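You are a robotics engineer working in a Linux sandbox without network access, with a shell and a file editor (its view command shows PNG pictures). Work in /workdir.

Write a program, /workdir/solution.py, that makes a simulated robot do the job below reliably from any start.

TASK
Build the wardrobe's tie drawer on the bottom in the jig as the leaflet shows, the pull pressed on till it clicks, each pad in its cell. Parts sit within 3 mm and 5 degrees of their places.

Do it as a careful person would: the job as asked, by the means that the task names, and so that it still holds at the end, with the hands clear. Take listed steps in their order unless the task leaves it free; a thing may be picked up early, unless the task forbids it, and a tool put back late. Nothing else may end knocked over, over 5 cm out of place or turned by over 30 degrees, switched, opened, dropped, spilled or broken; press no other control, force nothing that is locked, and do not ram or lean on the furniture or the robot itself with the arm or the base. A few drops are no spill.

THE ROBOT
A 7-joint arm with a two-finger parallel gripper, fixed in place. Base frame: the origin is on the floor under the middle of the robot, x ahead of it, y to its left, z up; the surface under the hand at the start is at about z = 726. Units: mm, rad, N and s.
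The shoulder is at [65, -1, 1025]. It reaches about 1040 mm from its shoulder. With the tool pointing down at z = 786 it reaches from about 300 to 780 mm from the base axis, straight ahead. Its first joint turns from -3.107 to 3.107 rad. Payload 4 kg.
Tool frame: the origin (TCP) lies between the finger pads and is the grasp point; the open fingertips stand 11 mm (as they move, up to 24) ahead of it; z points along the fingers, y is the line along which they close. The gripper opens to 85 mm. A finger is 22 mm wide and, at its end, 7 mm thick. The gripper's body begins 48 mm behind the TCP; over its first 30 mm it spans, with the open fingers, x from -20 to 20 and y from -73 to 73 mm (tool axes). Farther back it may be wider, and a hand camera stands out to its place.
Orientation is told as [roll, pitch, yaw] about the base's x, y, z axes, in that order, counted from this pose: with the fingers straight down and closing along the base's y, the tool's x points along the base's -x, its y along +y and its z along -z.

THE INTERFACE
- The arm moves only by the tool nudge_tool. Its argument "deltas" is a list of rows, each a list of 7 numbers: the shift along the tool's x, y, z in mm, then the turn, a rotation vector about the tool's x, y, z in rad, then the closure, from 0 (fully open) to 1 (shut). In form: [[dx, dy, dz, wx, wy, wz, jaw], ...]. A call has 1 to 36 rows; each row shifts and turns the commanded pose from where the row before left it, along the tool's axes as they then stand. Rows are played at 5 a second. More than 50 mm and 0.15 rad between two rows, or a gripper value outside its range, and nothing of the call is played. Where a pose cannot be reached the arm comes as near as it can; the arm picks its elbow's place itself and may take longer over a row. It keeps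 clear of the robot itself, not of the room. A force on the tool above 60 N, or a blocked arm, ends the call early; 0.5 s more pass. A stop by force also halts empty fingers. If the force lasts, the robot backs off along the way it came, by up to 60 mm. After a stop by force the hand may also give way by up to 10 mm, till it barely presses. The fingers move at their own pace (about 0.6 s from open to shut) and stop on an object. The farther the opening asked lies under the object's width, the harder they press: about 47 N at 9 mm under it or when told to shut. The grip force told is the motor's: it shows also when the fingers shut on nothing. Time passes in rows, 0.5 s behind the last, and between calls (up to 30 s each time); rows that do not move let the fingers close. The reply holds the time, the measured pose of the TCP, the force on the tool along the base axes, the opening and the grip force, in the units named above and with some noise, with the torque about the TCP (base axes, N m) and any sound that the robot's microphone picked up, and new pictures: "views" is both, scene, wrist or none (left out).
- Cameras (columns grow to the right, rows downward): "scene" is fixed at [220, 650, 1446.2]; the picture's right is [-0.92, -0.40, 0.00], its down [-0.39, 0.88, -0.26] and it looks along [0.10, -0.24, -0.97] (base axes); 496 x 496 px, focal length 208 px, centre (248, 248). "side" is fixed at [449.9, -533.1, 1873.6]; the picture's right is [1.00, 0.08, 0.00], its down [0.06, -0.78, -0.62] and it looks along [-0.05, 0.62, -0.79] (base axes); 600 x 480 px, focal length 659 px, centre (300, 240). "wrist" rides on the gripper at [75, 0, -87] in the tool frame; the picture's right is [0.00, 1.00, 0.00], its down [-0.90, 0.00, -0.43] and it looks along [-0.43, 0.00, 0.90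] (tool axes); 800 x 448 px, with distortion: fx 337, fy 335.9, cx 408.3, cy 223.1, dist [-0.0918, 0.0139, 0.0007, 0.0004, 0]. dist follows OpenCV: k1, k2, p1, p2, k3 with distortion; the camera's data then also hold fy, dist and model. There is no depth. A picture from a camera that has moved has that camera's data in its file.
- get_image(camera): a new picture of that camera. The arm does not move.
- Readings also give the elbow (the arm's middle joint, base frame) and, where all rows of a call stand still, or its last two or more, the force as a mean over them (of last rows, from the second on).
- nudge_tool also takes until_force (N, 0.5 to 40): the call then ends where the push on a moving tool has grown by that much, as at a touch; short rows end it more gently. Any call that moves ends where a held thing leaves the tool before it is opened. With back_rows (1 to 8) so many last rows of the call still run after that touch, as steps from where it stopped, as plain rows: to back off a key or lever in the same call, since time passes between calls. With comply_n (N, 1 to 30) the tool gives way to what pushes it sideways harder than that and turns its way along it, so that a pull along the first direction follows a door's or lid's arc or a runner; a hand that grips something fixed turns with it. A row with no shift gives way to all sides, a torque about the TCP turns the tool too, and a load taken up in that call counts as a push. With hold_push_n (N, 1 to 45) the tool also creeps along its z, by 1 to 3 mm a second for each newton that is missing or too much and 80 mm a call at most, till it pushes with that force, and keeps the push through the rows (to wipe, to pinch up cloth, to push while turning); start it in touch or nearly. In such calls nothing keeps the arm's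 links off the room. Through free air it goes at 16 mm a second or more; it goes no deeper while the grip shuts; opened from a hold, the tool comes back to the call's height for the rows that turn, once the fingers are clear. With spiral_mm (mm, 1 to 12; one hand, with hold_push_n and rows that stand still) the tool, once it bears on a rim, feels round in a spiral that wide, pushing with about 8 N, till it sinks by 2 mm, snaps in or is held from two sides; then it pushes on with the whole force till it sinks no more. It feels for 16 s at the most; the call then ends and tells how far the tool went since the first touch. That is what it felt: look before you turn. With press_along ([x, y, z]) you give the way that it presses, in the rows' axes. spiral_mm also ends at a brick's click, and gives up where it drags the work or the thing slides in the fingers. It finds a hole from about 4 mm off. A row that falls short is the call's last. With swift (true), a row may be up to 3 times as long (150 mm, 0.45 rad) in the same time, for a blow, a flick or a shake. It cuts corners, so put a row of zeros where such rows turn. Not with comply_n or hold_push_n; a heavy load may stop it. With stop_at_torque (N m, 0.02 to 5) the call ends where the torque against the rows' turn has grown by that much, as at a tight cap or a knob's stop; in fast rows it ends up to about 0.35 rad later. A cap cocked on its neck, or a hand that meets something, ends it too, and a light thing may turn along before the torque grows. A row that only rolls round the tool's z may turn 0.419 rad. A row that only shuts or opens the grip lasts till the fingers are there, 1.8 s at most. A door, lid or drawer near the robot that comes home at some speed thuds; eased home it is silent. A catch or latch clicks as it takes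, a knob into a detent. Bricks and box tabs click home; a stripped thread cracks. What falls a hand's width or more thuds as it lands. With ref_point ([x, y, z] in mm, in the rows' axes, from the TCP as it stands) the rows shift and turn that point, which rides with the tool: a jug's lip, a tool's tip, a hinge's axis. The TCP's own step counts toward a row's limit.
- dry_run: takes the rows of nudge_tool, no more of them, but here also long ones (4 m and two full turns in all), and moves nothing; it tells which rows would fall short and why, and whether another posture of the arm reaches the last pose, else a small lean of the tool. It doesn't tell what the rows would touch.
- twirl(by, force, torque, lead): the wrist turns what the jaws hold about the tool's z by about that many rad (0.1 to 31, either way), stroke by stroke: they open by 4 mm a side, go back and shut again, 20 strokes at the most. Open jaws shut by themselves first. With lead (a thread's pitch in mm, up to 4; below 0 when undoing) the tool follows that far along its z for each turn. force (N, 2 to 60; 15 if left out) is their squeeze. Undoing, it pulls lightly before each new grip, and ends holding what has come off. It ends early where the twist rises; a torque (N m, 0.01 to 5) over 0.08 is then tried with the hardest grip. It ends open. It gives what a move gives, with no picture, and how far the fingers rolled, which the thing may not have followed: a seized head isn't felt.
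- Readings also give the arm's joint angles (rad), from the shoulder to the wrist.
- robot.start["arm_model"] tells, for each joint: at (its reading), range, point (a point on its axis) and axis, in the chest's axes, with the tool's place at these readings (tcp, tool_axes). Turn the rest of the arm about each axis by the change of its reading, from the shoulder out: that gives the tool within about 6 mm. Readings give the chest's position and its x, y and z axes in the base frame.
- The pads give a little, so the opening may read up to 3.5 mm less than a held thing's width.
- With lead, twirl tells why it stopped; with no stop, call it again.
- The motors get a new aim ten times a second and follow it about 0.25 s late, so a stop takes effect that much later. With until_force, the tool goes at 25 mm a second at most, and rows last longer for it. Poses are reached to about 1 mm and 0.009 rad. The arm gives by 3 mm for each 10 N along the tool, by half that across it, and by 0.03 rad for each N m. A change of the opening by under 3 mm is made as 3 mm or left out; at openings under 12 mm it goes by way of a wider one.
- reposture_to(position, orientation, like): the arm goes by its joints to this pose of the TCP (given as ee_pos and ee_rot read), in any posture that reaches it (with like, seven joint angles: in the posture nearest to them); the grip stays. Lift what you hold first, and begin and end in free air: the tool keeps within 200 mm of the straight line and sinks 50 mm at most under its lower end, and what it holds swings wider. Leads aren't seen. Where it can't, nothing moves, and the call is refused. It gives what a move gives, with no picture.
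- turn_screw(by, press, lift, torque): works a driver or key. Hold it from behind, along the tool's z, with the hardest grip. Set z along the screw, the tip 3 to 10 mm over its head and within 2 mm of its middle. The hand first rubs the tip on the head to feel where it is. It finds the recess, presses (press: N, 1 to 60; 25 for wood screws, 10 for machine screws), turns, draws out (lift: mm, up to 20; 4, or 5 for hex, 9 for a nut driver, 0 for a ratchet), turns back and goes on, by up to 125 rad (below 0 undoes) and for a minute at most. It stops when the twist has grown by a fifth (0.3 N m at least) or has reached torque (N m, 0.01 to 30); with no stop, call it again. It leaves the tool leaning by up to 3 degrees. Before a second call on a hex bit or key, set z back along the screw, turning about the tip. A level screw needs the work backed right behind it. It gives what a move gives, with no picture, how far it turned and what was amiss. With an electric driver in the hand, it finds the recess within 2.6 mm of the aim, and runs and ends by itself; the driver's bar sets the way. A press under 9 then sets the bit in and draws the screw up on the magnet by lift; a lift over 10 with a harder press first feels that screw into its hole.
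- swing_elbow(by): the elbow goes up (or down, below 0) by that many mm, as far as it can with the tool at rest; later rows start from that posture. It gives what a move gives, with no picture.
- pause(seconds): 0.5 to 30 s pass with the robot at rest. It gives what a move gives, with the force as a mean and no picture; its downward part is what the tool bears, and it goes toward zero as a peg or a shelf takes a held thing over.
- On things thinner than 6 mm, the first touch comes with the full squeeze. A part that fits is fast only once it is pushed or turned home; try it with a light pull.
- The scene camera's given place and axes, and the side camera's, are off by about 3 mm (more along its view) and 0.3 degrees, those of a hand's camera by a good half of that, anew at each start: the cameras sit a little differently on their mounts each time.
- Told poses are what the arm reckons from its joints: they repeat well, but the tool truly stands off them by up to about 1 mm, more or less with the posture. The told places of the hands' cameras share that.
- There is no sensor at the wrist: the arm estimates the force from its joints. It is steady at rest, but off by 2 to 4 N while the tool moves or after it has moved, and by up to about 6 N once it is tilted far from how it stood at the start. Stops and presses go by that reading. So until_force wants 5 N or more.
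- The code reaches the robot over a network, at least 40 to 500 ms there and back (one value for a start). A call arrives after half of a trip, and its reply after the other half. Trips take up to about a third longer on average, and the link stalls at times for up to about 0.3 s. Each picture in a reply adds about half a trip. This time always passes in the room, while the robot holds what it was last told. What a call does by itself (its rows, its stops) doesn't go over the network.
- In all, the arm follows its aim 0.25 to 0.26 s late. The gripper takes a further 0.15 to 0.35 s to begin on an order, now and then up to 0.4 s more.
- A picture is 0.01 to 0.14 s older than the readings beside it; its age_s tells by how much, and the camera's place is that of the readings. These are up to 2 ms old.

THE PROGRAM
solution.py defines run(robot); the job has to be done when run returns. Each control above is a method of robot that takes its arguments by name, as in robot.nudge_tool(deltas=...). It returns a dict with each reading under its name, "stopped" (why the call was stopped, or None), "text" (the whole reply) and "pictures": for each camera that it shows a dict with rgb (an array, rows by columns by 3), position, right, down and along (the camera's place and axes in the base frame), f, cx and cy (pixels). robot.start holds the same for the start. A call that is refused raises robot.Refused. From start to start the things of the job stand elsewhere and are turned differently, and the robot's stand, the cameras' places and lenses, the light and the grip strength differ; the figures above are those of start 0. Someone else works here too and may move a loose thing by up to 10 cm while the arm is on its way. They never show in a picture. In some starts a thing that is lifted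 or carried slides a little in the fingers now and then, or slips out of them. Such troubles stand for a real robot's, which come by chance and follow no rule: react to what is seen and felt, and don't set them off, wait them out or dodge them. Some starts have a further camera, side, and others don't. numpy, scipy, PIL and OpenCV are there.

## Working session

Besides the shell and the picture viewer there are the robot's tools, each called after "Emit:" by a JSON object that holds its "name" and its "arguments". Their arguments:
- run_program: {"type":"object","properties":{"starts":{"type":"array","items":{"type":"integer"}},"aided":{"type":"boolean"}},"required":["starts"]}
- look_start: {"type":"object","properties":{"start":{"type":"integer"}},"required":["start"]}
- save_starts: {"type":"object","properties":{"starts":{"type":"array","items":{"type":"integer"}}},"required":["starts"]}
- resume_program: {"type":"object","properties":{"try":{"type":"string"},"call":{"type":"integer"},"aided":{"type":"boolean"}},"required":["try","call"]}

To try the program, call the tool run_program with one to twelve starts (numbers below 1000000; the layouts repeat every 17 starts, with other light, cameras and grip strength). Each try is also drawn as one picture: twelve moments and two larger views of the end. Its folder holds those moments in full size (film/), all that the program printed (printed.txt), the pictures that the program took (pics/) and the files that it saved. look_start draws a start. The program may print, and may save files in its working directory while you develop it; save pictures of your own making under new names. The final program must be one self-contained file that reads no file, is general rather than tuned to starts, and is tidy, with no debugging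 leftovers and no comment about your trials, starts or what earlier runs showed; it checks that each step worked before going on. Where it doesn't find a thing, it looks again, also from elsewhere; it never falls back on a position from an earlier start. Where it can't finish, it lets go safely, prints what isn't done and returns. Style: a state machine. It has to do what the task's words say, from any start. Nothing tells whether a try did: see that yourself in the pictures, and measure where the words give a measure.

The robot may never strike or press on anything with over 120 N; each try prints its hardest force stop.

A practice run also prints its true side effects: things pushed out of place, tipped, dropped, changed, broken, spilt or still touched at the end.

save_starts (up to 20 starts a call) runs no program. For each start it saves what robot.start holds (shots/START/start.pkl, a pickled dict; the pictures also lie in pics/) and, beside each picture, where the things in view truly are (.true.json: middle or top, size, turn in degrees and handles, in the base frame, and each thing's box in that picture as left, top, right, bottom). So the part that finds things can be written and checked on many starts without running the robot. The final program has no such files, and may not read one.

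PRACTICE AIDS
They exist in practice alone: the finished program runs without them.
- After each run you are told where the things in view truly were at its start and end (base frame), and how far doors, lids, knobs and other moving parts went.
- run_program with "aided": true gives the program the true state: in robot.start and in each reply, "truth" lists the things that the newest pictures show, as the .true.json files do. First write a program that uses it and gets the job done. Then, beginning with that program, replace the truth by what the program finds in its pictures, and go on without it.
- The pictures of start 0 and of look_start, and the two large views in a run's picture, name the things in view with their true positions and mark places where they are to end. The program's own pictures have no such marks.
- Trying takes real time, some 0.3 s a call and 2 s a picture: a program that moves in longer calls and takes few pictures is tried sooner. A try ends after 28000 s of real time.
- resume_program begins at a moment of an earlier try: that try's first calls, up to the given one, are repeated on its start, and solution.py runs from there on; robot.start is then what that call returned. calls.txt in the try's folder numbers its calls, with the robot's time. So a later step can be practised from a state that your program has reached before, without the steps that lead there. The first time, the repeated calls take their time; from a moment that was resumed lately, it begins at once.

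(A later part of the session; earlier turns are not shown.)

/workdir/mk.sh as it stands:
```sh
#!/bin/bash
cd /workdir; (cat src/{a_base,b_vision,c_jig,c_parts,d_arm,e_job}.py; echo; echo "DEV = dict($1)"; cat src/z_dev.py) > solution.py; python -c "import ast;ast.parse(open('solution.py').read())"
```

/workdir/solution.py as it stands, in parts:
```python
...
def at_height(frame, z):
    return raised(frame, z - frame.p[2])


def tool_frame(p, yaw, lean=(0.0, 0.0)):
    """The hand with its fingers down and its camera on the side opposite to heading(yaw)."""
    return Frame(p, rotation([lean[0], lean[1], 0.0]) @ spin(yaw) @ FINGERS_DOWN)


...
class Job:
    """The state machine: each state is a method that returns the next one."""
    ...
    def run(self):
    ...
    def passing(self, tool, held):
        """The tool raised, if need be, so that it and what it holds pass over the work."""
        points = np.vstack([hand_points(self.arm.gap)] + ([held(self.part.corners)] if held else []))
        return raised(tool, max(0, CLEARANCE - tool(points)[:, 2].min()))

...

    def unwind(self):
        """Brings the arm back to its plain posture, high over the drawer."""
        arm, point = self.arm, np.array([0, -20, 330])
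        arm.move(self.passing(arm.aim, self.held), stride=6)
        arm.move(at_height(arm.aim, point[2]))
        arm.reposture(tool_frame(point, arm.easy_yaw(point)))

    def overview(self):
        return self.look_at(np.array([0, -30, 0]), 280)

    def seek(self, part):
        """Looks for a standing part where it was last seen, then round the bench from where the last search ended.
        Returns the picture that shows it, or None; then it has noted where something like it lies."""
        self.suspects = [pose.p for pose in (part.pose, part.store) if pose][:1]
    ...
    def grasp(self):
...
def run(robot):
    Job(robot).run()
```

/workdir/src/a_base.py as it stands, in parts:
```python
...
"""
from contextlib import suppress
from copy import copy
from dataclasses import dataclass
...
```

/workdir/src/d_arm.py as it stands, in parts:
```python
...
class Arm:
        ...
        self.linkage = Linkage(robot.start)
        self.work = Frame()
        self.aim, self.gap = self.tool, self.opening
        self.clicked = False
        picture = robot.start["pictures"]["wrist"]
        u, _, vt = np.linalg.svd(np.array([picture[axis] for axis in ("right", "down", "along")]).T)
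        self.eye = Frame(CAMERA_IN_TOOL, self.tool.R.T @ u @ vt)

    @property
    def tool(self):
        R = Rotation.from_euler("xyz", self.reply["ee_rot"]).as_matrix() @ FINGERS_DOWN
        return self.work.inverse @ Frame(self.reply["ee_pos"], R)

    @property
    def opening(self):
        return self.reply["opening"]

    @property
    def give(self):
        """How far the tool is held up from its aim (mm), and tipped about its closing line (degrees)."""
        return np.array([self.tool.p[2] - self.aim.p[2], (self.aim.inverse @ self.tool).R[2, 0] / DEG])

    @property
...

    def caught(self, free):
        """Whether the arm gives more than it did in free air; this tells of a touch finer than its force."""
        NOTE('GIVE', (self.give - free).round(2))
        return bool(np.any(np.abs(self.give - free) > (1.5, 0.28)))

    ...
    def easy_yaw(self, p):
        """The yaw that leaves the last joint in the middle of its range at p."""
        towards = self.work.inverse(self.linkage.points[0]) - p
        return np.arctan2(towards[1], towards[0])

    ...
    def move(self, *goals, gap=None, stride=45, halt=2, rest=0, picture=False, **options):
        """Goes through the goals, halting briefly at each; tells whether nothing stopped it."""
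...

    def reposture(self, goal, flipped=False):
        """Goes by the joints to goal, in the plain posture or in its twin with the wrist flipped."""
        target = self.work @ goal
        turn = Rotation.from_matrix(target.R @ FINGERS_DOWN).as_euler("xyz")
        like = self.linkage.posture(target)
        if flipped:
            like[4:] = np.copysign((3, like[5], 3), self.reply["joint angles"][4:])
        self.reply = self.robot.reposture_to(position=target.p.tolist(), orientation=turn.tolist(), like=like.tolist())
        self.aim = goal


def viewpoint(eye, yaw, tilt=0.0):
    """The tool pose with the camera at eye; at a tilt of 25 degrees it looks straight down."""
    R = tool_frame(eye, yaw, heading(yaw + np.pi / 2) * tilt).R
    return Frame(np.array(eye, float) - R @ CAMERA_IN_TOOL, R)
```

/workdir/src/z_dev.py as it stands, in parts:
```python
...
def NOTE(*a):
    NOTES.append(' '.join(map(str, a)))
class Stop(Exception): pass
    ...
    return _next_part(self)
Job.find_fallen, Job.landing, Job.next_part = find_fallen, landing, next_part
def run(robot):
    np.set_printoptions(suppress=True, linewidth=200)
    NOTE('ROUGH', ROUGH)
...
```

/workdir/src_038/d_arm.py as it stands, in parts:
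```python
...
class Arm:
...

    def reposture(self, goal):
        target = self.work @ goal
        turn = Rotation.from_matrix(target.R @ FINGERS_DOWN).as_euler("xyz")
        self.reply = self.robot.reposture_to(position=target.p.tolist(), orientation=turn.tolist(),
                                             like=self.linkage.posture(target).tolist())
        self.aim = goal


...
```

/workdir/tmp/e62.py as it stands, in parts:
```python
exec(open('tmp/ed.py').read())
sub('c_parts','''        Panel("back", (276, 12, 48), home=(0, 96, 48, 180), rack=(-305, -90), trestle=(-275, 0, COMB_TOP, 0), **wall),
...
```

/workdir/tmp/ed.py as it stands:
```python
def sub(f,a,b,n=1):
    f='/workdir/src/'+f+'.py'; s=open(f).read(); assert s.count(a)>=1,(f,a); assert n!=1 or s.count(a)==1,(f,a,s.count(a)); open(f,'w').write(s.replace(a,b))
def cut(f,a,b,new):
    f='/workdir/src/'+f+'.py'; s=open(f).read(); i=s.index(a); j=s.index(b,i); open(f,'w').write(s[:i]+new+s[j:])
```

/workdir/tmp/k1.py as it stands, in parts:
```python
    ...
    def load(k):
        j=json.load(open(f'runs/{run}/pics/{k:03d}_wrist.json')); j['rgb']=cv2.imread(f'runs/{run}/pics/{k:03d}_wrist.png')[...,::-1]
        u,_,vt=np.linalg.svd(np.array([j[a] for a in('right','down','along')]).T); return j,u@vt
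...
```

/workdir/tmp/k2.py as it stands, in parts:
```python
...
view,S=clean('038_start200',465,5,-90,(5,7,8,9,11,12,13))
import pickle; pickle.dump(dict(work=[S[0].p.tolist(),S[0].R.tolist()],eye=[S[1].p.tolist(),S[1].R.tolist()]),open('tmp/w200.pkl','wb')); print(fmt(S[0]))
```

Emit:
{"name": "resume_program", "arguments": {"try": "038_start200", "call": 212}}

```text
start 200: the program ran to its end; ended at 526 s after 53 calls; force stops 0; side effects: none; picture: runs/041_start200/film.png
truly, at the start (base frame, mm): drawer side middle [465.0, 210.0, 755.0], turned -90.0 degrees; drawer side middle [465.0, 260.0, 755.0], turned 90.0 degrees; beech drawer back middle [465.0, 310.0, 759.0], turned -180.0 degrees; walnut drawer front middle [465.0, 360.0, 765.0], turned -180.0 degrees; long divider middle [465.0, -190.0, 753.0], turned 0.0 degrees; long divider middle [465.0, -220.0, 753.0], turned 0.0 degrees; short divider middle [465.0, -250.0, 753.0], turned 0.0 degrees; short divider middle [465.0, -280.0, 753.0], turned 0.0 degrees; short divider middle [465.0, -310.0, 753.0], turned 0.0 degrees; watch cushion middle [518.0, -487.0, 737.0], turned -9.0 degrees; watch cushion middle [635.0, -293.0, 737.0], turned 91.0 degrees; watch cushion middle [355.0, -382.0, 737.0], turned -137.0 degrees; ring pad middle [754.0, -271.0, 735.0], turned 17.0 degrees; ring pad middle [655.0, -180.0, 735.0], turned -109.0 degrees; edge pull middle [645.0, 41.0, 725.0], turned -98.0 degrees; drawer bottom middle [465.0, 5.0, 736.0], turned -90.0 degrees
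truly, at the end (base frame, mm): drawer side middle [466.0, 126.0, 761.0], turned -90.0 degrees; drawer side middle [465.0, -114.0, 761.0], turned 90.0 degrees; beech drawer back middle [562.0, 6.0, 765.0], turned -90.0 degrees; walnut drawer front middle [369.0, 5.0, 771.0], turned -90.0 degrees; long divider middle [465.0, -190.0, 753.0], turned 0.0 degrees; long divider middle [465.0, -218.0, 753.0], turned 0.0 degrees; short divider middle [465.0, -250.0, 753.0], turned 0.0 degrees; short divider middle [465.0, -280.0, 753.0], turned 0.0 degrees; short divider middle [465.0, -310.0, 753.0], turned 0.0 degrees; watch cushion middle [518.0, -487.0, 737.0], turned -9.0 degrees; watch cushion middle [635.0, -293.0, 737.0], turned 91.0 degrees; watch cushion middle [355.0, -382.0, 737.0], turned -137.0 degrees; ring pad middle [754.0, -271.0, 735.0], turned 17.0 degrees; ring pad middle [655.0, -180.0, 735.0], turned -109.0 degrees; edge pull middle [645.0, 41.0, 725.0], turned -98.0 degrees; drawer bottom middle [465.0, 5.0, 736.0], turned -90.0 degrees
stop until
```

```bash
cd /workdir && cp final_038.py solution.py; d=$(ls -d runs/*_start200 | tail -1); echo $d; cut -c1-200 $d/notes.txt | grep -v GIVE | head -70
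```

```text
runs/041_start200
ROUGH False
['stopped', 'text', 'clock', 'ee_pos', 'ee_rot', 'wrist_force', 'torque', 'opening', 'grasp_force', 'joint angles', 'elbow', 'out of reach, approached as far as the arm can', "joints allow a turn abou
## recover back
  t=434.2 [-58.4  52.1 134.2] yaw -22.9 [ 0.2 -0.2] off [-0.5  0.1  0.3] F [ 0. -0. -2.] M [ 0.09  0.17 -0.06] op 11.9 41.7 J [-0.5  1.6 -2.1]  
## put_back back
  t=435.0 [-58.3  51.7 134.9] yaw -22.9 [ 0.2 -0.3] off [-0.4 -0.3 -0. ] F [ 1. -0. -2.] M [ 0.03  0.15 -0.07] op 11.9 42.0 J [-0.5  1.6 -2.1]  
  t=436.1 [-59.4  49.9 183.5] yaw -23.4 [ 0.3 -0.3] off [  -1.5   -2.1 -146.5] F [ 1. -0.  0.] M [ 0.11  0.08 -0.12] op 11.9 41.5 J [-0.5  1.4 -2.1]   out of reach, approached as far as the arm can:ro
UNWIND [-0.456, 1.442, -2.063, 1.628, -1.738, -2.051, 3.058]
TRIED False False [-0.456, 1.442, -2.063, 1.628, -1.738, -2.051, 3.058] 436.1
TRIED True False [-0.456, 1.442, -2.063, 1.628, -1.738, -2.051, 3.058] 436.1
TRIED True True [-0.456, 1.442, -2.063, 1.628, -1.738, -2.051, 3.058] 436.1
TRIED True False [-0.456, 1.442, -2.063, 1.628, -1.738, -2.051, 3.058] 436.1
  t=437.5 [-59.6  49.8 183.2] yaw -23.4 [ 0.3 -0.3] off [-0.2 -0.1 -0.3] F [ 1. -0.  0.] M [ 0.09  0.1  -0.14] op 11.9 41.1 J [-0.5  1.4 -2.1]  
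  t=440.7 [-304.9   -0.5   84.6] yaw -89.7 [0.3 0. ] off [ 0.1 -0.5  0.1] F [-0.  0. -2.] M [ 0.04 -0.08 -0.05] op 11.9 41.7 J [ 0.   1.3 -1.5]  
  t=443.7 [-305.5    0.    43.2] yaw -89.7 [0.1 0. ] off [-0.5  0.  10.7] F [ 2. -2. -0.] M [ 0.04  0.1  -0.1 ] op 11.9 41.8 J [ 0.   1.3 -1.4] {'until_force': 8} stopped in row 11: the force on the t
  t=446.7 [-305.4    0.9   43.2] yaw -89.7 [0.2 0. ] off [-0.4  0.9  2. ] F [2. 0. 4.] M [ 0.14  0.13 -0.13] op 11.9 41.5 J [ 0.   1.3 -1.4]  
  t=447.9 [-305.2    0.6   43.2] yaw -89.7 [0.2 0. ] off [-0.2  0.6 10.7] F [1. 1. 0.] M [ 0.1   0.11 -0.03] op 11.9 41.2 J [ 0.   1.3 -1.4] {'until_force': 8} stopped in row 2: the force on the tool 
  t=450.9 [-305.3    0.5   43.2] yaw -89.9 [0.1 0.2] off [-0.3  0.5  2. ] F [1. 1. 4.] M [-0.05  0.13 -0.2 ] op 11.9 41.9 J [ 0.   1.3 -1.4]  
  t=452.1 [-305.2    0.5   43.2] yaw -89.9 [0.1 0.1] off [-0.2  0.5 10.7] F [ 1. -1. -0.] M [ 0.18  0.11 -0.12] op 11.9 42.0 J [ 0.   1.3 -1.4] {'until_force': 8} stopped in row 2: the force on the to
  t=453.6 [-305.4    0.4   43.2] yaw -89.9 [0.1 0.2] off [-0.4  0.4  4.8] F [ 1. -0.  7.] M [ 0.04  0.09 -0.1 ] op 11.9 41.7 J [ 0.   1.3 -1.4]  
  t=454.4 [-305.2   -1.2   43.2] yaw -89.9 [0.1 0.1] off [-0.2 -1.2  0. ] F [ 1. -0.  1.] M [-0.11 -0.05 -0.04] op 11.9 41.4 J [ 0.   1.3 -1.4]  
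PUT -1.3 -1.3
  t=455.7 [-305.3   -0.4   43.2] yaw -89.9 [0.1 0.1] off [-0.3 -0.4  0. ] F [ 0.  0. -1.] M [ 0.01  0.01 -0.14] op 25.7 0.1 J [ 0.   1.3 -1.4]  
  t=456.7 [-305.2   -0.6   73.6] yaw -89.9 [0.2 0.1] off [-0.2 -0.6  0.4] F [-1. -2. -2.] M [ 0.16 -0.21 -0.07] op 25.7 0.1 J [ 0.   1.3 -1.4]  
## approach back
  t=458.6 [-305.3   -0.5  108.1] yaw -89.9 [0.1 0.1] off [-0.3 -0.5  0.3] F [ 2. -1. -1.] M [ 0.09  0.21 -0.08] op 25.7 0.1 J [ 0.   1.2 -1.5]  
  t=460.9 [-304.7   -0.7  329.5] yaw -89.9 [0.1 0.1] off [ 0.3 -0.7 -0.5] F [-0. -3. -0.] M [ 0.36 -0.1  -0.09] op 25.1 0.0 J [ 0.1  0.9 -1.5]  
UNWIND [0.093, 0.892, -1.546, 1.114, -2.204, -1.831, 1.859]
TRIED False False [0.044, 0.182, 0.042, 1.573, -0.009, 1.382, 0.014] 473.5
  t=474.3 [ -0.2 -19.3 329.4] yaw -89.1 [0.2 0. ] off [-0.2  0.7 -0.6] F [ 1. -1.  1.] M [ 0.04  0.02 -0.04] op 25.7 0.0 J [0.  0.2 0. ]  
grips [2.9, 8.6, 9.9, 9.9, 15.6] (-305.00 0.00 42.00 | 0.00 0.00 -90.00)
  t=478.0 [-305.5    0.1  104.2] yaw -90.1 [-0.1  0. ] off [-0.5  0.1 -0.3] F [-1. -2.  1.] M [ 0.2  -0.22 -0.01] op 25.1 0.1 J [ 0.6  0.7 -0.1]  
  view 0
measure [('(1.52 -0.29 -0.12 | -0.00 -0.00 0.07)', array([0.24, 0.97])), ('(0.65 -0.29 0.23 | 0.00 0.00 -179.93)', array([1., 1.]))]
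## grasp back
  t=479.2 [-306.1   -0.7   74.8] yaw -90.1 [-0.1 -0.1] off [-0.8 -0.   0.1] F [ 1. -1.  0.] M [ 0.09  0.16 -0.01] op 25.7 0.1 J [ 0.6  0.7 -0.1]  
  t=481.1 [-306.    -0.6   44.5] yaw -90.1 [-0.1 -0.1] off [-0.7  0.1 -0.2] F [-0. -1.  1.] M [ 0.07 -0.1  -0.02] op 25.1 0.0 J [ 0.6  0.8 -0.1] {'until_force': 10} 
  t=482.4 [-305.8   -0.8   44.2] yaw -90.1 [-0.1  0. ] off [-0.5 -0.1 -0.5] F [ 0. -1.  1.] M [ 0.06 -0.06 -0.1 ] op 11.9 42.0 J [ 0.6  0.8 -0.1]  
  t=483.3 [-305.8   -0.8   44.2] yaw -90.1 [ 0. -0.] off [-0.5 -0.1 -0.5] F [-0. -0.  1.] M [ 0.07 -0.15  0.03] op 11.9 41.0 J [ 0.6  0.8 -0.1]  
  view 1
gripped (0.20 -0.41 -0.16 | -0.00 -0.00 0.18) [0.8  0.91]
follow (-0.24 0.02 -0.76 | 0.00 0.34 -0.01) 1.9
held (0.32 -0.41 0.34 | 0.00 -0.00 0.18)
  t=484.8 [-305.8   -1.    68.3] yaw -90.1 [ 0. -0.] off [-0.5 -0.3 -0.4] F [ 1. -2. -1.] M [ 0.32  0.12 -0.14] op 11.9 42.1 J [ 0.6  0.7 -0.1]  
## check_grip back
mates [[0.0, 0.0, 0.0], [0.0, 0.0, 0.0]]
  t=488.9 [ 25.   71.9 133.7] yaw -0.2 [-0.  -0.1] off [-0.  -0.1 -0.4] F [ 1. -1. -1.] M [ 0.15  0.06 -0.02] op 11.9 42.0 J [-0.4  0.6 -0.5]  
  view 2
follow (-0.08 -0.09 0.23 | 0.00 -0.20 -0.05) 1.9
checked (-0.04 -0.08 -0.00 | -0.00 -0.00 -0.05) [0.8 0.9] (0.32 -0.41 0.34 | 0.00 -0.00 0.18)
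  t=490.1 [ -0.5  95.8 133.8] yaw -0.3 [-0.  -0.1] off [-0.8  0.  -0.3] F [-0. -1. -1.] M [ 0.18 -0.04 -0.01] op 11.9 41.6 J [-0.3  0.7 -0.5]  
## enter back
PECK 0 [0. 0. 0.]
  t=490.9 [ -0.1  95.5 121.6] yaw -0.3 [-0.1 -0.1] off [-0.4 -0.3 -0.5] F [-1. -2. -0.] M [ 0.12 -0.18 -0.06] op 11.9 41.9 J [-0.3  0.7 -0.5]  
  t=492.4 [  0.1  95.9 103.5] yaw -0.3 [-0.1 -0.1] off [-0.2  0.1 -0.6] F [-1. -1. -1.] M [ 0.07 -0.07 -0.1 ] op 11.9 41.8 J [-0.3  0.7 -0.5] {'until_force': 9} 
  t=493.9 [ -0.2  95.9 104.2] yaw 0.1 [ 0.  -0.1] off [-0.5  0.1  0.1] F [ 0. -1. -0.] M [ 0.21  0.04 -0.14] op 11.9 41.9 J [-0.3  0.7 -0.5]  
  t=495.3 [  0.2  95.3 103.4] yaw -0.2 [-0.1 -0.2] off [-0.3 -0.4 -0.7] F [ 0. -1. -2.] M [ 0.18 -0.12 -0.01] op 11.9 41.8 J [-0.3  0.7 -0.5]  
  t=496.8 [  0.4  95.5 103.7] yaw -0.1 [-0.1 -0.2] off [-0.1 -0.4 -0.4] F [-1. -0. -2.] M [-0.03 -0.2  -0.02] op 11.9 42.1 J [-0.3  0.7 -0.5]  
  t=498.2 [  0.6  95.7 103.7] yaw -0.1 [-0.1 -0.2] off [ 0.2 -0.2 -0.4] F [-2. -2. -2.] M [ 0.22 -0.26 -0.12] op 11.9 42.5 J [-0.3  0.7 -0.5]  
  t=499.7 [ -0.1  96.5 104. ] yaw -0.2 [-0.1 -0.2] off [-0.5  0.5 -0.1] F [ 1. -1. -1.] M [0.18 0.11 0.07] op 11.9 42.4 J [-0.3  0.7 -0.5]  
  t=501.1 [ -0.   95.3 104.2] yaw -0.1 [-0.1 -0.2] off [-0.4 -0.6  0.1] F [ 1. -1. -3.] M [ 0.05  0.14 -0.04] op 11.9 41.2 J [-0.3  0.7 -0.5]  
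  t=502.5 [  0.3  96.1 103.4] yaw -0.1 [-0.1 -0.2] off [-0.1  0.1 -0.7] F [ 2. -1. -1.] M [ 0.02  0.28 -0.04] op 11.9 41.8 J [-0.3  0.7 -0.5]  
lined (-0.12 -0.23 5.27 | 0.11 0.17 0.03)
  t=503.4 [ -0.2  95.6 101.6] yaw -0.2 [-0.1 -0.2] off [-0.6 -0.4 -0.5] F [ 2. -0. -1.] M [-0.04  0.15 -0.11] op 11.9 42.0 J [-0.3  0.7 -0.5]  
  t=504.2 [ 0.1 96.2 99.3] yaw -0.2 [-0.1 -0.2] off [-0.3  0.2 -0.8] F [1. 1. 0.] M [-0.24  0.15  0.03] op 11.9 41.7 J [-0.3  0.7 -0.5]  
  t=505.1 [-0.1 95.9 97.7] yaw -0.2 [-0.1 -0.2] off [-0.5 -0.1 -0.4] F [ 2. -0.  0.] M [0.14 0.12 0.08] op 11.9 42.1 J [-0.3  0.7 -0.5]  
  t=505.9 [-0.2 96.2 95.8] yaw -0.1 [-0.1 -0.1] off [-0.6  0.2 -0.3] F [ 2. -1.  0.] M [ 0.06  0.31 -0.06] op 11.9 42.1 J [-0.3  0.7 -0.5]  
  t=506.8 [-0.1 96.3 95.5] yaw -0.2 [-0.1 -0.1] off [-0.5  0.3  1.4] F [ 2. -1.  2.] M [0.01 0.29 0.13] op 11.9 41.7 J [-0.3  0.7 -0.5]  
CAUGHT 44.0 [ 2.1  -0.06]
  t=509.8 [-0.1 96.2 95.4] yaw -0.1 [-0.1 -0.1] off [-0.5  0.2  2.5] F [ 1. -2.  8.] M [-0.06 -0.02 -0.06] op 11.9 41.9 J [-0.3  0.7 -0.5]  
```

```bash
cd /workdir && tail -3 runs/040_start200/calls.txt; python - <<'EOF'
import pickle,subprocess
R=pickle.load(open('tmp/w200.pkl','rb')); R.update(n=3,start={},held=1)
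subprocess.run(['./mk.sh',f'resume={R!r}, until=4'])
s=open('solution.py').read()
s=s.replace("Job.find_fallen, Job.landing, Job.next_part = find_fallen, landing, next_part","Job.find_fallen, Job.landing, Job.next_part = find_fallen, landing, next_part\ndef grasp(self): raise Stop('grasp')\nJob.grasp = grasp")
open('solution.py','w').write(s)
EOF
```

```text
217 439.4 s nudge_tool
218 442.9 s swing_elbow
219 443.8 s swing_elbow
```

Emit:
{"name": "resume_program", "arguments": {"try": "040_start200", "call": 219}}

```text
start 200: the program ran to its end; ended at 489 s after 23 calls; force stops 0; side effects: none; picture: runs/042_start200/film.png
truly, at the start (base frame, mm): drawer side middle [465.0, 210.0, 755.0], turned -90.0 degrees; drawer side middle [465.0, 260.0, 755.0], turned 90.0 degrees; beech drawer back middle [465.0, 310.0, 759.0], turned -180.0 degrees; walnut drawer front middle [465.0, 360.0, 765.0], turned -180.0 degrees; long divider middle [465.0, -190.0, 753.0], turned 0.0 degrees; long divider middle [465.0, -220.0, 753.0], turned 0.0 degrees; short divider middle [465.0, -250.0, 753.0], turned 0.0 degrees; short divider middle [465.0, -280.0, 753.0], turned 0.0 degrees; short divider middle [465.0, -310.0, 753.0], turned 0.0 degrees; watch cushion middle [518.0, -487.0, 737.0], turned -9.0 degrees; watch cushion middle [635.0, -293.0, 737.0], turned 91.0 degrees; watch cushion middle [355.0, -382.0, 737.0], turned -137.0 degrees; ring pad middle [754.0, -271.0, 735.0], turned 17.0 degrees; ring pad middle [655.0, -180.0, 735.0], turned -109.0 degrees; edge pull middle [645.0, 41.0, 725.0], turned -98.0 degrees; drawer bottom middle [465.0, 5.0, 736.0], turned -90.0 degrees
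truly, at the end (base frame, mm): drawer side middle [465.0, 125.0, 761.0], turned -90.0 degrees; drawer side middle [465.0, -115.0, 761.0], turned 90.0 degrees; beech drawer back middle [465.0, 310.0, 759.0], turned -180.0 degrees; walnut drawer front middle [368.0, 5.0, 771.0], turned -90.0 degrees; long divider middle [465.0, -190.0, 753.0], turned 0.0 degrees; long divider middle [465.0, -218.0, 753.0], turned 0.0 degrees; short divider middle [465.0, -250.0, 753.0], turned 0.0 degrees; short divider middle [465.0, -280.0, 753.0], turned 0.0 degrees; short divider middle [465.0, -310.0, 753.0], turned 0.0 degrees; watch cushion middle [518.0, -487.0, 737.0], turned -9.0 degrees; watch cushion middle [635.0, -293.0, 737.0], turned 91.0 degrees; watch cushion middle [355.0, -382.0, 737.0], turned -137.0 degrees; ring pad middle [754.0, -271.0, 735.0], turned 17.0 degrees; ring pad middle [655.0, -180.0, 735.0], turned -109.0 degrees; edge pull middle [645.0, 41.0, 725.0], turned -98.0 degrees; white plug middle [516.0, 518.0, 726.0], turned -90.0 degrees
stop grasp
```

```bash
cd /workdir && cp final_038.py solution.py; d=$(ls -d runs/*_start200 | tail -1); echo $d; cut -c1-200 $d/notes.txt | grep -v GIVE | head -40
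```

```text
runs/042_start200
ROUGH False
['stopped', 'text', 'clock', 'ee_pos', 'ee_rot', 'wrist_force', 'torque', 'opening', 'grasp_force', 'joint angles', 'elbow', 'out of reach, approached as far as the arm can', 'chest position', 'chest 
## recover back
  t=444.7 [-59.4  50.3 182.2] yaw -81.7 [0.2 0. ] off [0. 0. 0.] F [ 0. -0. -1.] M [-0.01 -0.06 -0.08] op 11.9 41.5 J [-0.1  0.5 -0.4]  
## put_back back
  t=445.5 [-59.4  50.3 182.3] yaw -81.7 [0.2 0. ] off [0.  0.  0.1] F [ 0. -0. -1.] M [ 0.   -0.06 -0.07] op 11.9 41.6 J [-0.1  0.5 -0.4]  
  t=446.9 [-59.1  49.2 329.9] yaw -81.8 [0.2 0. ] off [ 0.3 -1.1 -0.1] F [-0. -1. -2.] M [ 0.17 -0.16 -0.08] op 11.9 42.2 J [-0.4  0.5 -0.8]  
UNWIND [-0.36, 0.469, -0.822, 1.316, -2.803, -1.494, 2.852]
TRIED False False [-0.36, 0.469, -0.822, 1.316, -2.803, -1.494, 2.852] 446.9
TRIED True False [-0.36, 0.469, -0.822, 1.316, -2.803, -1.494, 2.852] 446.9
TRIED True True [-0.36, 0.469, -0.822, 1.316, -2.803, -1.494, 2.852] 446.9
TRIED True False [-0.36, 0.469, -0.822, 1.316, -2.803, -1.494, 2.852] 446.9
  t=448.4 [-59.3  49.2 330.2] yaw -81.7 [0.3 0. ] off [-0.2 -0.   0.3] F [-1. -1. -2.] M [ 0.18 -0.19 -0.06] op 11.9 42.0 J [-0.4  0.5 -0.8]  
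  t=451.4 [-305.6   -0.7   84.6] yaw -89.7 [ 0.  -0.1] off [-0.6 -0.7  0.1] F [-0. -2. -1.] M [ 0.28 -0.14 -0.11] op 11.9 41.5 J [ 0.2  0.9 -0.8]  
  t=454.2 [-305.8   -0.2   47.5] yaw -89.7 [ 0.5 -0.1] off [-0.8 -0.2 15. ] F [ 1. -2.  1.] M [ 0.09  0.11 -0.17] op 11.9 42.0 J [ 0.2  0.9 -0.7] {'until_force': 8} stopped in row 10: the force on the
  t=457.2 [-305.6    1.3   47.8] yaw -89.7 [0.2 0.3] off [-0.6  1.3  2.3] F [1. 1. 3.] M [-0.01  0.05  0.07] op 11.9 41.8 J [ 0.2  0.9 -0.7]  
  t=458.4 [-305.8    0.9   47.8] yaw -89.6 [0.2 0.2] off [-0.8  0.9 15.3] F [ 1. -1. -1.] M [0.1  0.03 0.01] op 11.9 41.5 J [ 0.2  0.9 -0.7] {'until_force': 8} stopped in row 3: the force on the tool 
  t=461.4 [-305.4    0.1   45.9] yaw -89.8 [-0.   0.2] off [-0.4  0.1  0.1] F [-0.  1.  0.] M [-0.1  -0.18 -0.07] op 11.9 42.2 J [ 0.2  0.9 -0.7]  
  t=462.7 [-305.5    0.8   43.1] yaw -89.8 [-0.1  0.2] off [-0.5  0.8 10.6] F [ 0. -1. -2.] M [ 0.31 -0.06 -0.09] op 11.9 42.1 J [ 0.2  0.9 -0.7] {'until_force': 8} stopped in row 3: the force on the 
  t=464.2 [-305.4    0.6   43. ] yaw -89.8 [-0.   0.2] off [-0.4  0.6  4.7] F [ 0. -1.  5.] M [ 0.41 -0.19 -0.25] op 11.9 42.0 J [ 0.2  0.9 -0.7]  
  t=465.0 [-305.6    0.1   43. ] yaw -89.9 [ 0. -0.] off [-0.6  0.1  0. ] F [ 0. -2. -0.] M [ 0.34 -0.14 -0.16] op 11.9 41.6 J [ 0.2  0.9 -0.7]  
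PUT 3.0 -1.5
  t=466.3 [-305.5    0.2   43. ] yaw -89.8 [-0.   0.1] off [-0.5  0.2  0. ] F [-0. -0. -1.] M [ 0.11 -0.13 -0.01] op 25.7 0.0 J [ 0.2  0.9 -0.7]  
  t=467.3 [-304.9    0.3   73.1] yaw -89.8 [-0.   0.1] off [0.1 0.3 0.1] F [ 1. -2. -1.] M [ 0.24  0.14 -0.23] op 25.1 0.1 J [ 0.2  0.9 -0.8]  
## approach back
  t=469.1 [-304.9    0.1  107.7] yaw -89.8 [-0.   0.1] off [ 0.1  0.1 -0.1] F [ 1. -1. -1.] M [ 0.14  0.07 -0.04] op 25.7 0.0 J [ 0.2  0.8 -0.8]  
  t=471.5 [-305.4    0.7  328.9] yaw -89.8 [-0.   0.1] off [-0.4  0.7 -1.1] F [ 2. -1. -1.] M [ 0.12  0.25 -0.09] op 25.1 0.0 J [ 0.2  0.6 -0.9]  
UNWIND [0.202, 0.641, -0.932, 1.11, -2.642, -1.607, 2.138]
TRIED False False [0.056, 0.187, 0.059, 1.569, -0.014, 1.389, 0.021] 484.9
  t=485.8 [  0.1 -19.6 329.4] yaw -89.0 [-0.1  0.1] off [ 0.1  0.4 -0.6] F [ 0. -2.  2.] M [ 0.18 -0.04 -0.12] op 25.7 0.0 J [0.1 0.2 0.1]  
grips [2.9, 8.6, 9.9, 9.9, 15.6] (-305.00 0.00 42.00 | 0.00 0.00 -90.00)
  t=489.3 [-305.7   -0.4  103.9] yaw -90.0 [0.2 0.1] off [-0.7 -0.4 -0.6] F [ 1. -1. -1.] M [0.01 0.01 0.07] op 25.1 0.0 J [ 0.6  0.7 -0.1]  
  view 0
measure [('(1.35 -0.24 -0.06 | -0.00 -0.00 0.12)', array([0.24, 0.96])), ('(1.22 -0.24 -0.04 | 0.00 0.00 -179.86)', array([1., 1.]))]
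## grasp back
STOP grasp
```

```bash
cd /workdir && python - <<'EOF'
exec(open('tmp/ed.py').read())
sub('a_base','from contextlib import suppress\n','')
cut('d_arm','''    @property
    def flipped(self):''','''    def caught(''','''    @property
    def wound(self):
        """Whether the upper arm has twisted far or the wrist has flipped, so that joints may run into their ends."""
        joints = self.reply["joint angles"]
        return abs(joints[2]) > 1.3 or joints[5] < 0

''')
old=open('src_038/d_arm.py').read(); i=old.index('    def reposture(self, goal):'); j=old.index('def viewpoint')
cut('d_arm','    def reposture(self, goal, flipped','def viewpoint',old[i:j])
cut('e_job','''    def unwind(self):''','''    def overview(''','''    def unwind(self):
        """Brings the arm back to its plain posture, high over the drawer.
        Where it finds no way there, the work goes on, and it is tried again from the next place."""
        arm, point = self.arm, np.array([0, -20, 330])
        arm.move(self.passing(arm.aim, self.held), stride=6)
        arm.move(at_height(arm.aim, point[2]))
        NOTE('UNWIND', arm.reply['joint angles'])
        try:
            arm.reposture(tool_frame(point, arm.easy_yaw(point)))
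        except arm.robot.Refused:
            arm.aim = arm.tool

''')
EOF
python final.py solution.py && diff final_038.py solution.py; awk 'length>120{print FILENAME": "FNR": "length}' solution.py; python -m pyflakes solution.py 2>&1 | head; grep -n "NOTE\|LOG(\|PECK(" solution.py | head
```

```text
1835 lines; longest 126
1054,1055c1054,1056
<         """Whether the upper arm has twisted so far that the first joint may run into its end."""
<         return abs(self.reply["joint angles"][2]) > 1.3
---
>         """Whether the upper arm has twisted far or the wrist has flipped, so that joints may run into their ends."""
>         joints = self.reply["joint angles"]
>         return abs(joints[2]) > 1.3 or joints[5] < 0
1287c1288,1289
<         """Brings the arm back to its plain posture, high over the drawer."""
---
>         """Brings the arm back to its plain posture, high over the drawer.
>         Where it finds no way there, the work goes on, and it is tried again from the next place."""
1291c1293,1296
<         arm.reposture(tool_frame(point, arm.easy_yaw(point)))
---
>         try:
>             arm.reposture(tool_frame(point, arm.easy_yaw(point)))
>         except arm.robot.Refused:
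>             arm.aim = arm.tool
solution.py: 173: 124
solution.py: 388: 121
solution.py: 435: 123
solution.py: 480: 121
solution.py: 482: 125
solution.py: 502: 125
solution.py: 625: 122
solution.py: 629: 121
solution.py: 635: 123
solution.py: 712: 121
solution.py: 734: 121
solution.py: 740: 122
solution.py: 909: 123
solution.py: 1159: 122
solution.py: 1389: 123
solution.py: 1453: 121
solution.py: 1697: 125
solution.py: 1798: 126
python3.13: No module named pyflakes
```

```bash
cd /workdir && cp solution.py final_043.py && rm -rf src_043 && cp -r src src_043 && python -c "import ast;ast.parse(open('solution.py').read());print('ok')"
```

```text
ok
```

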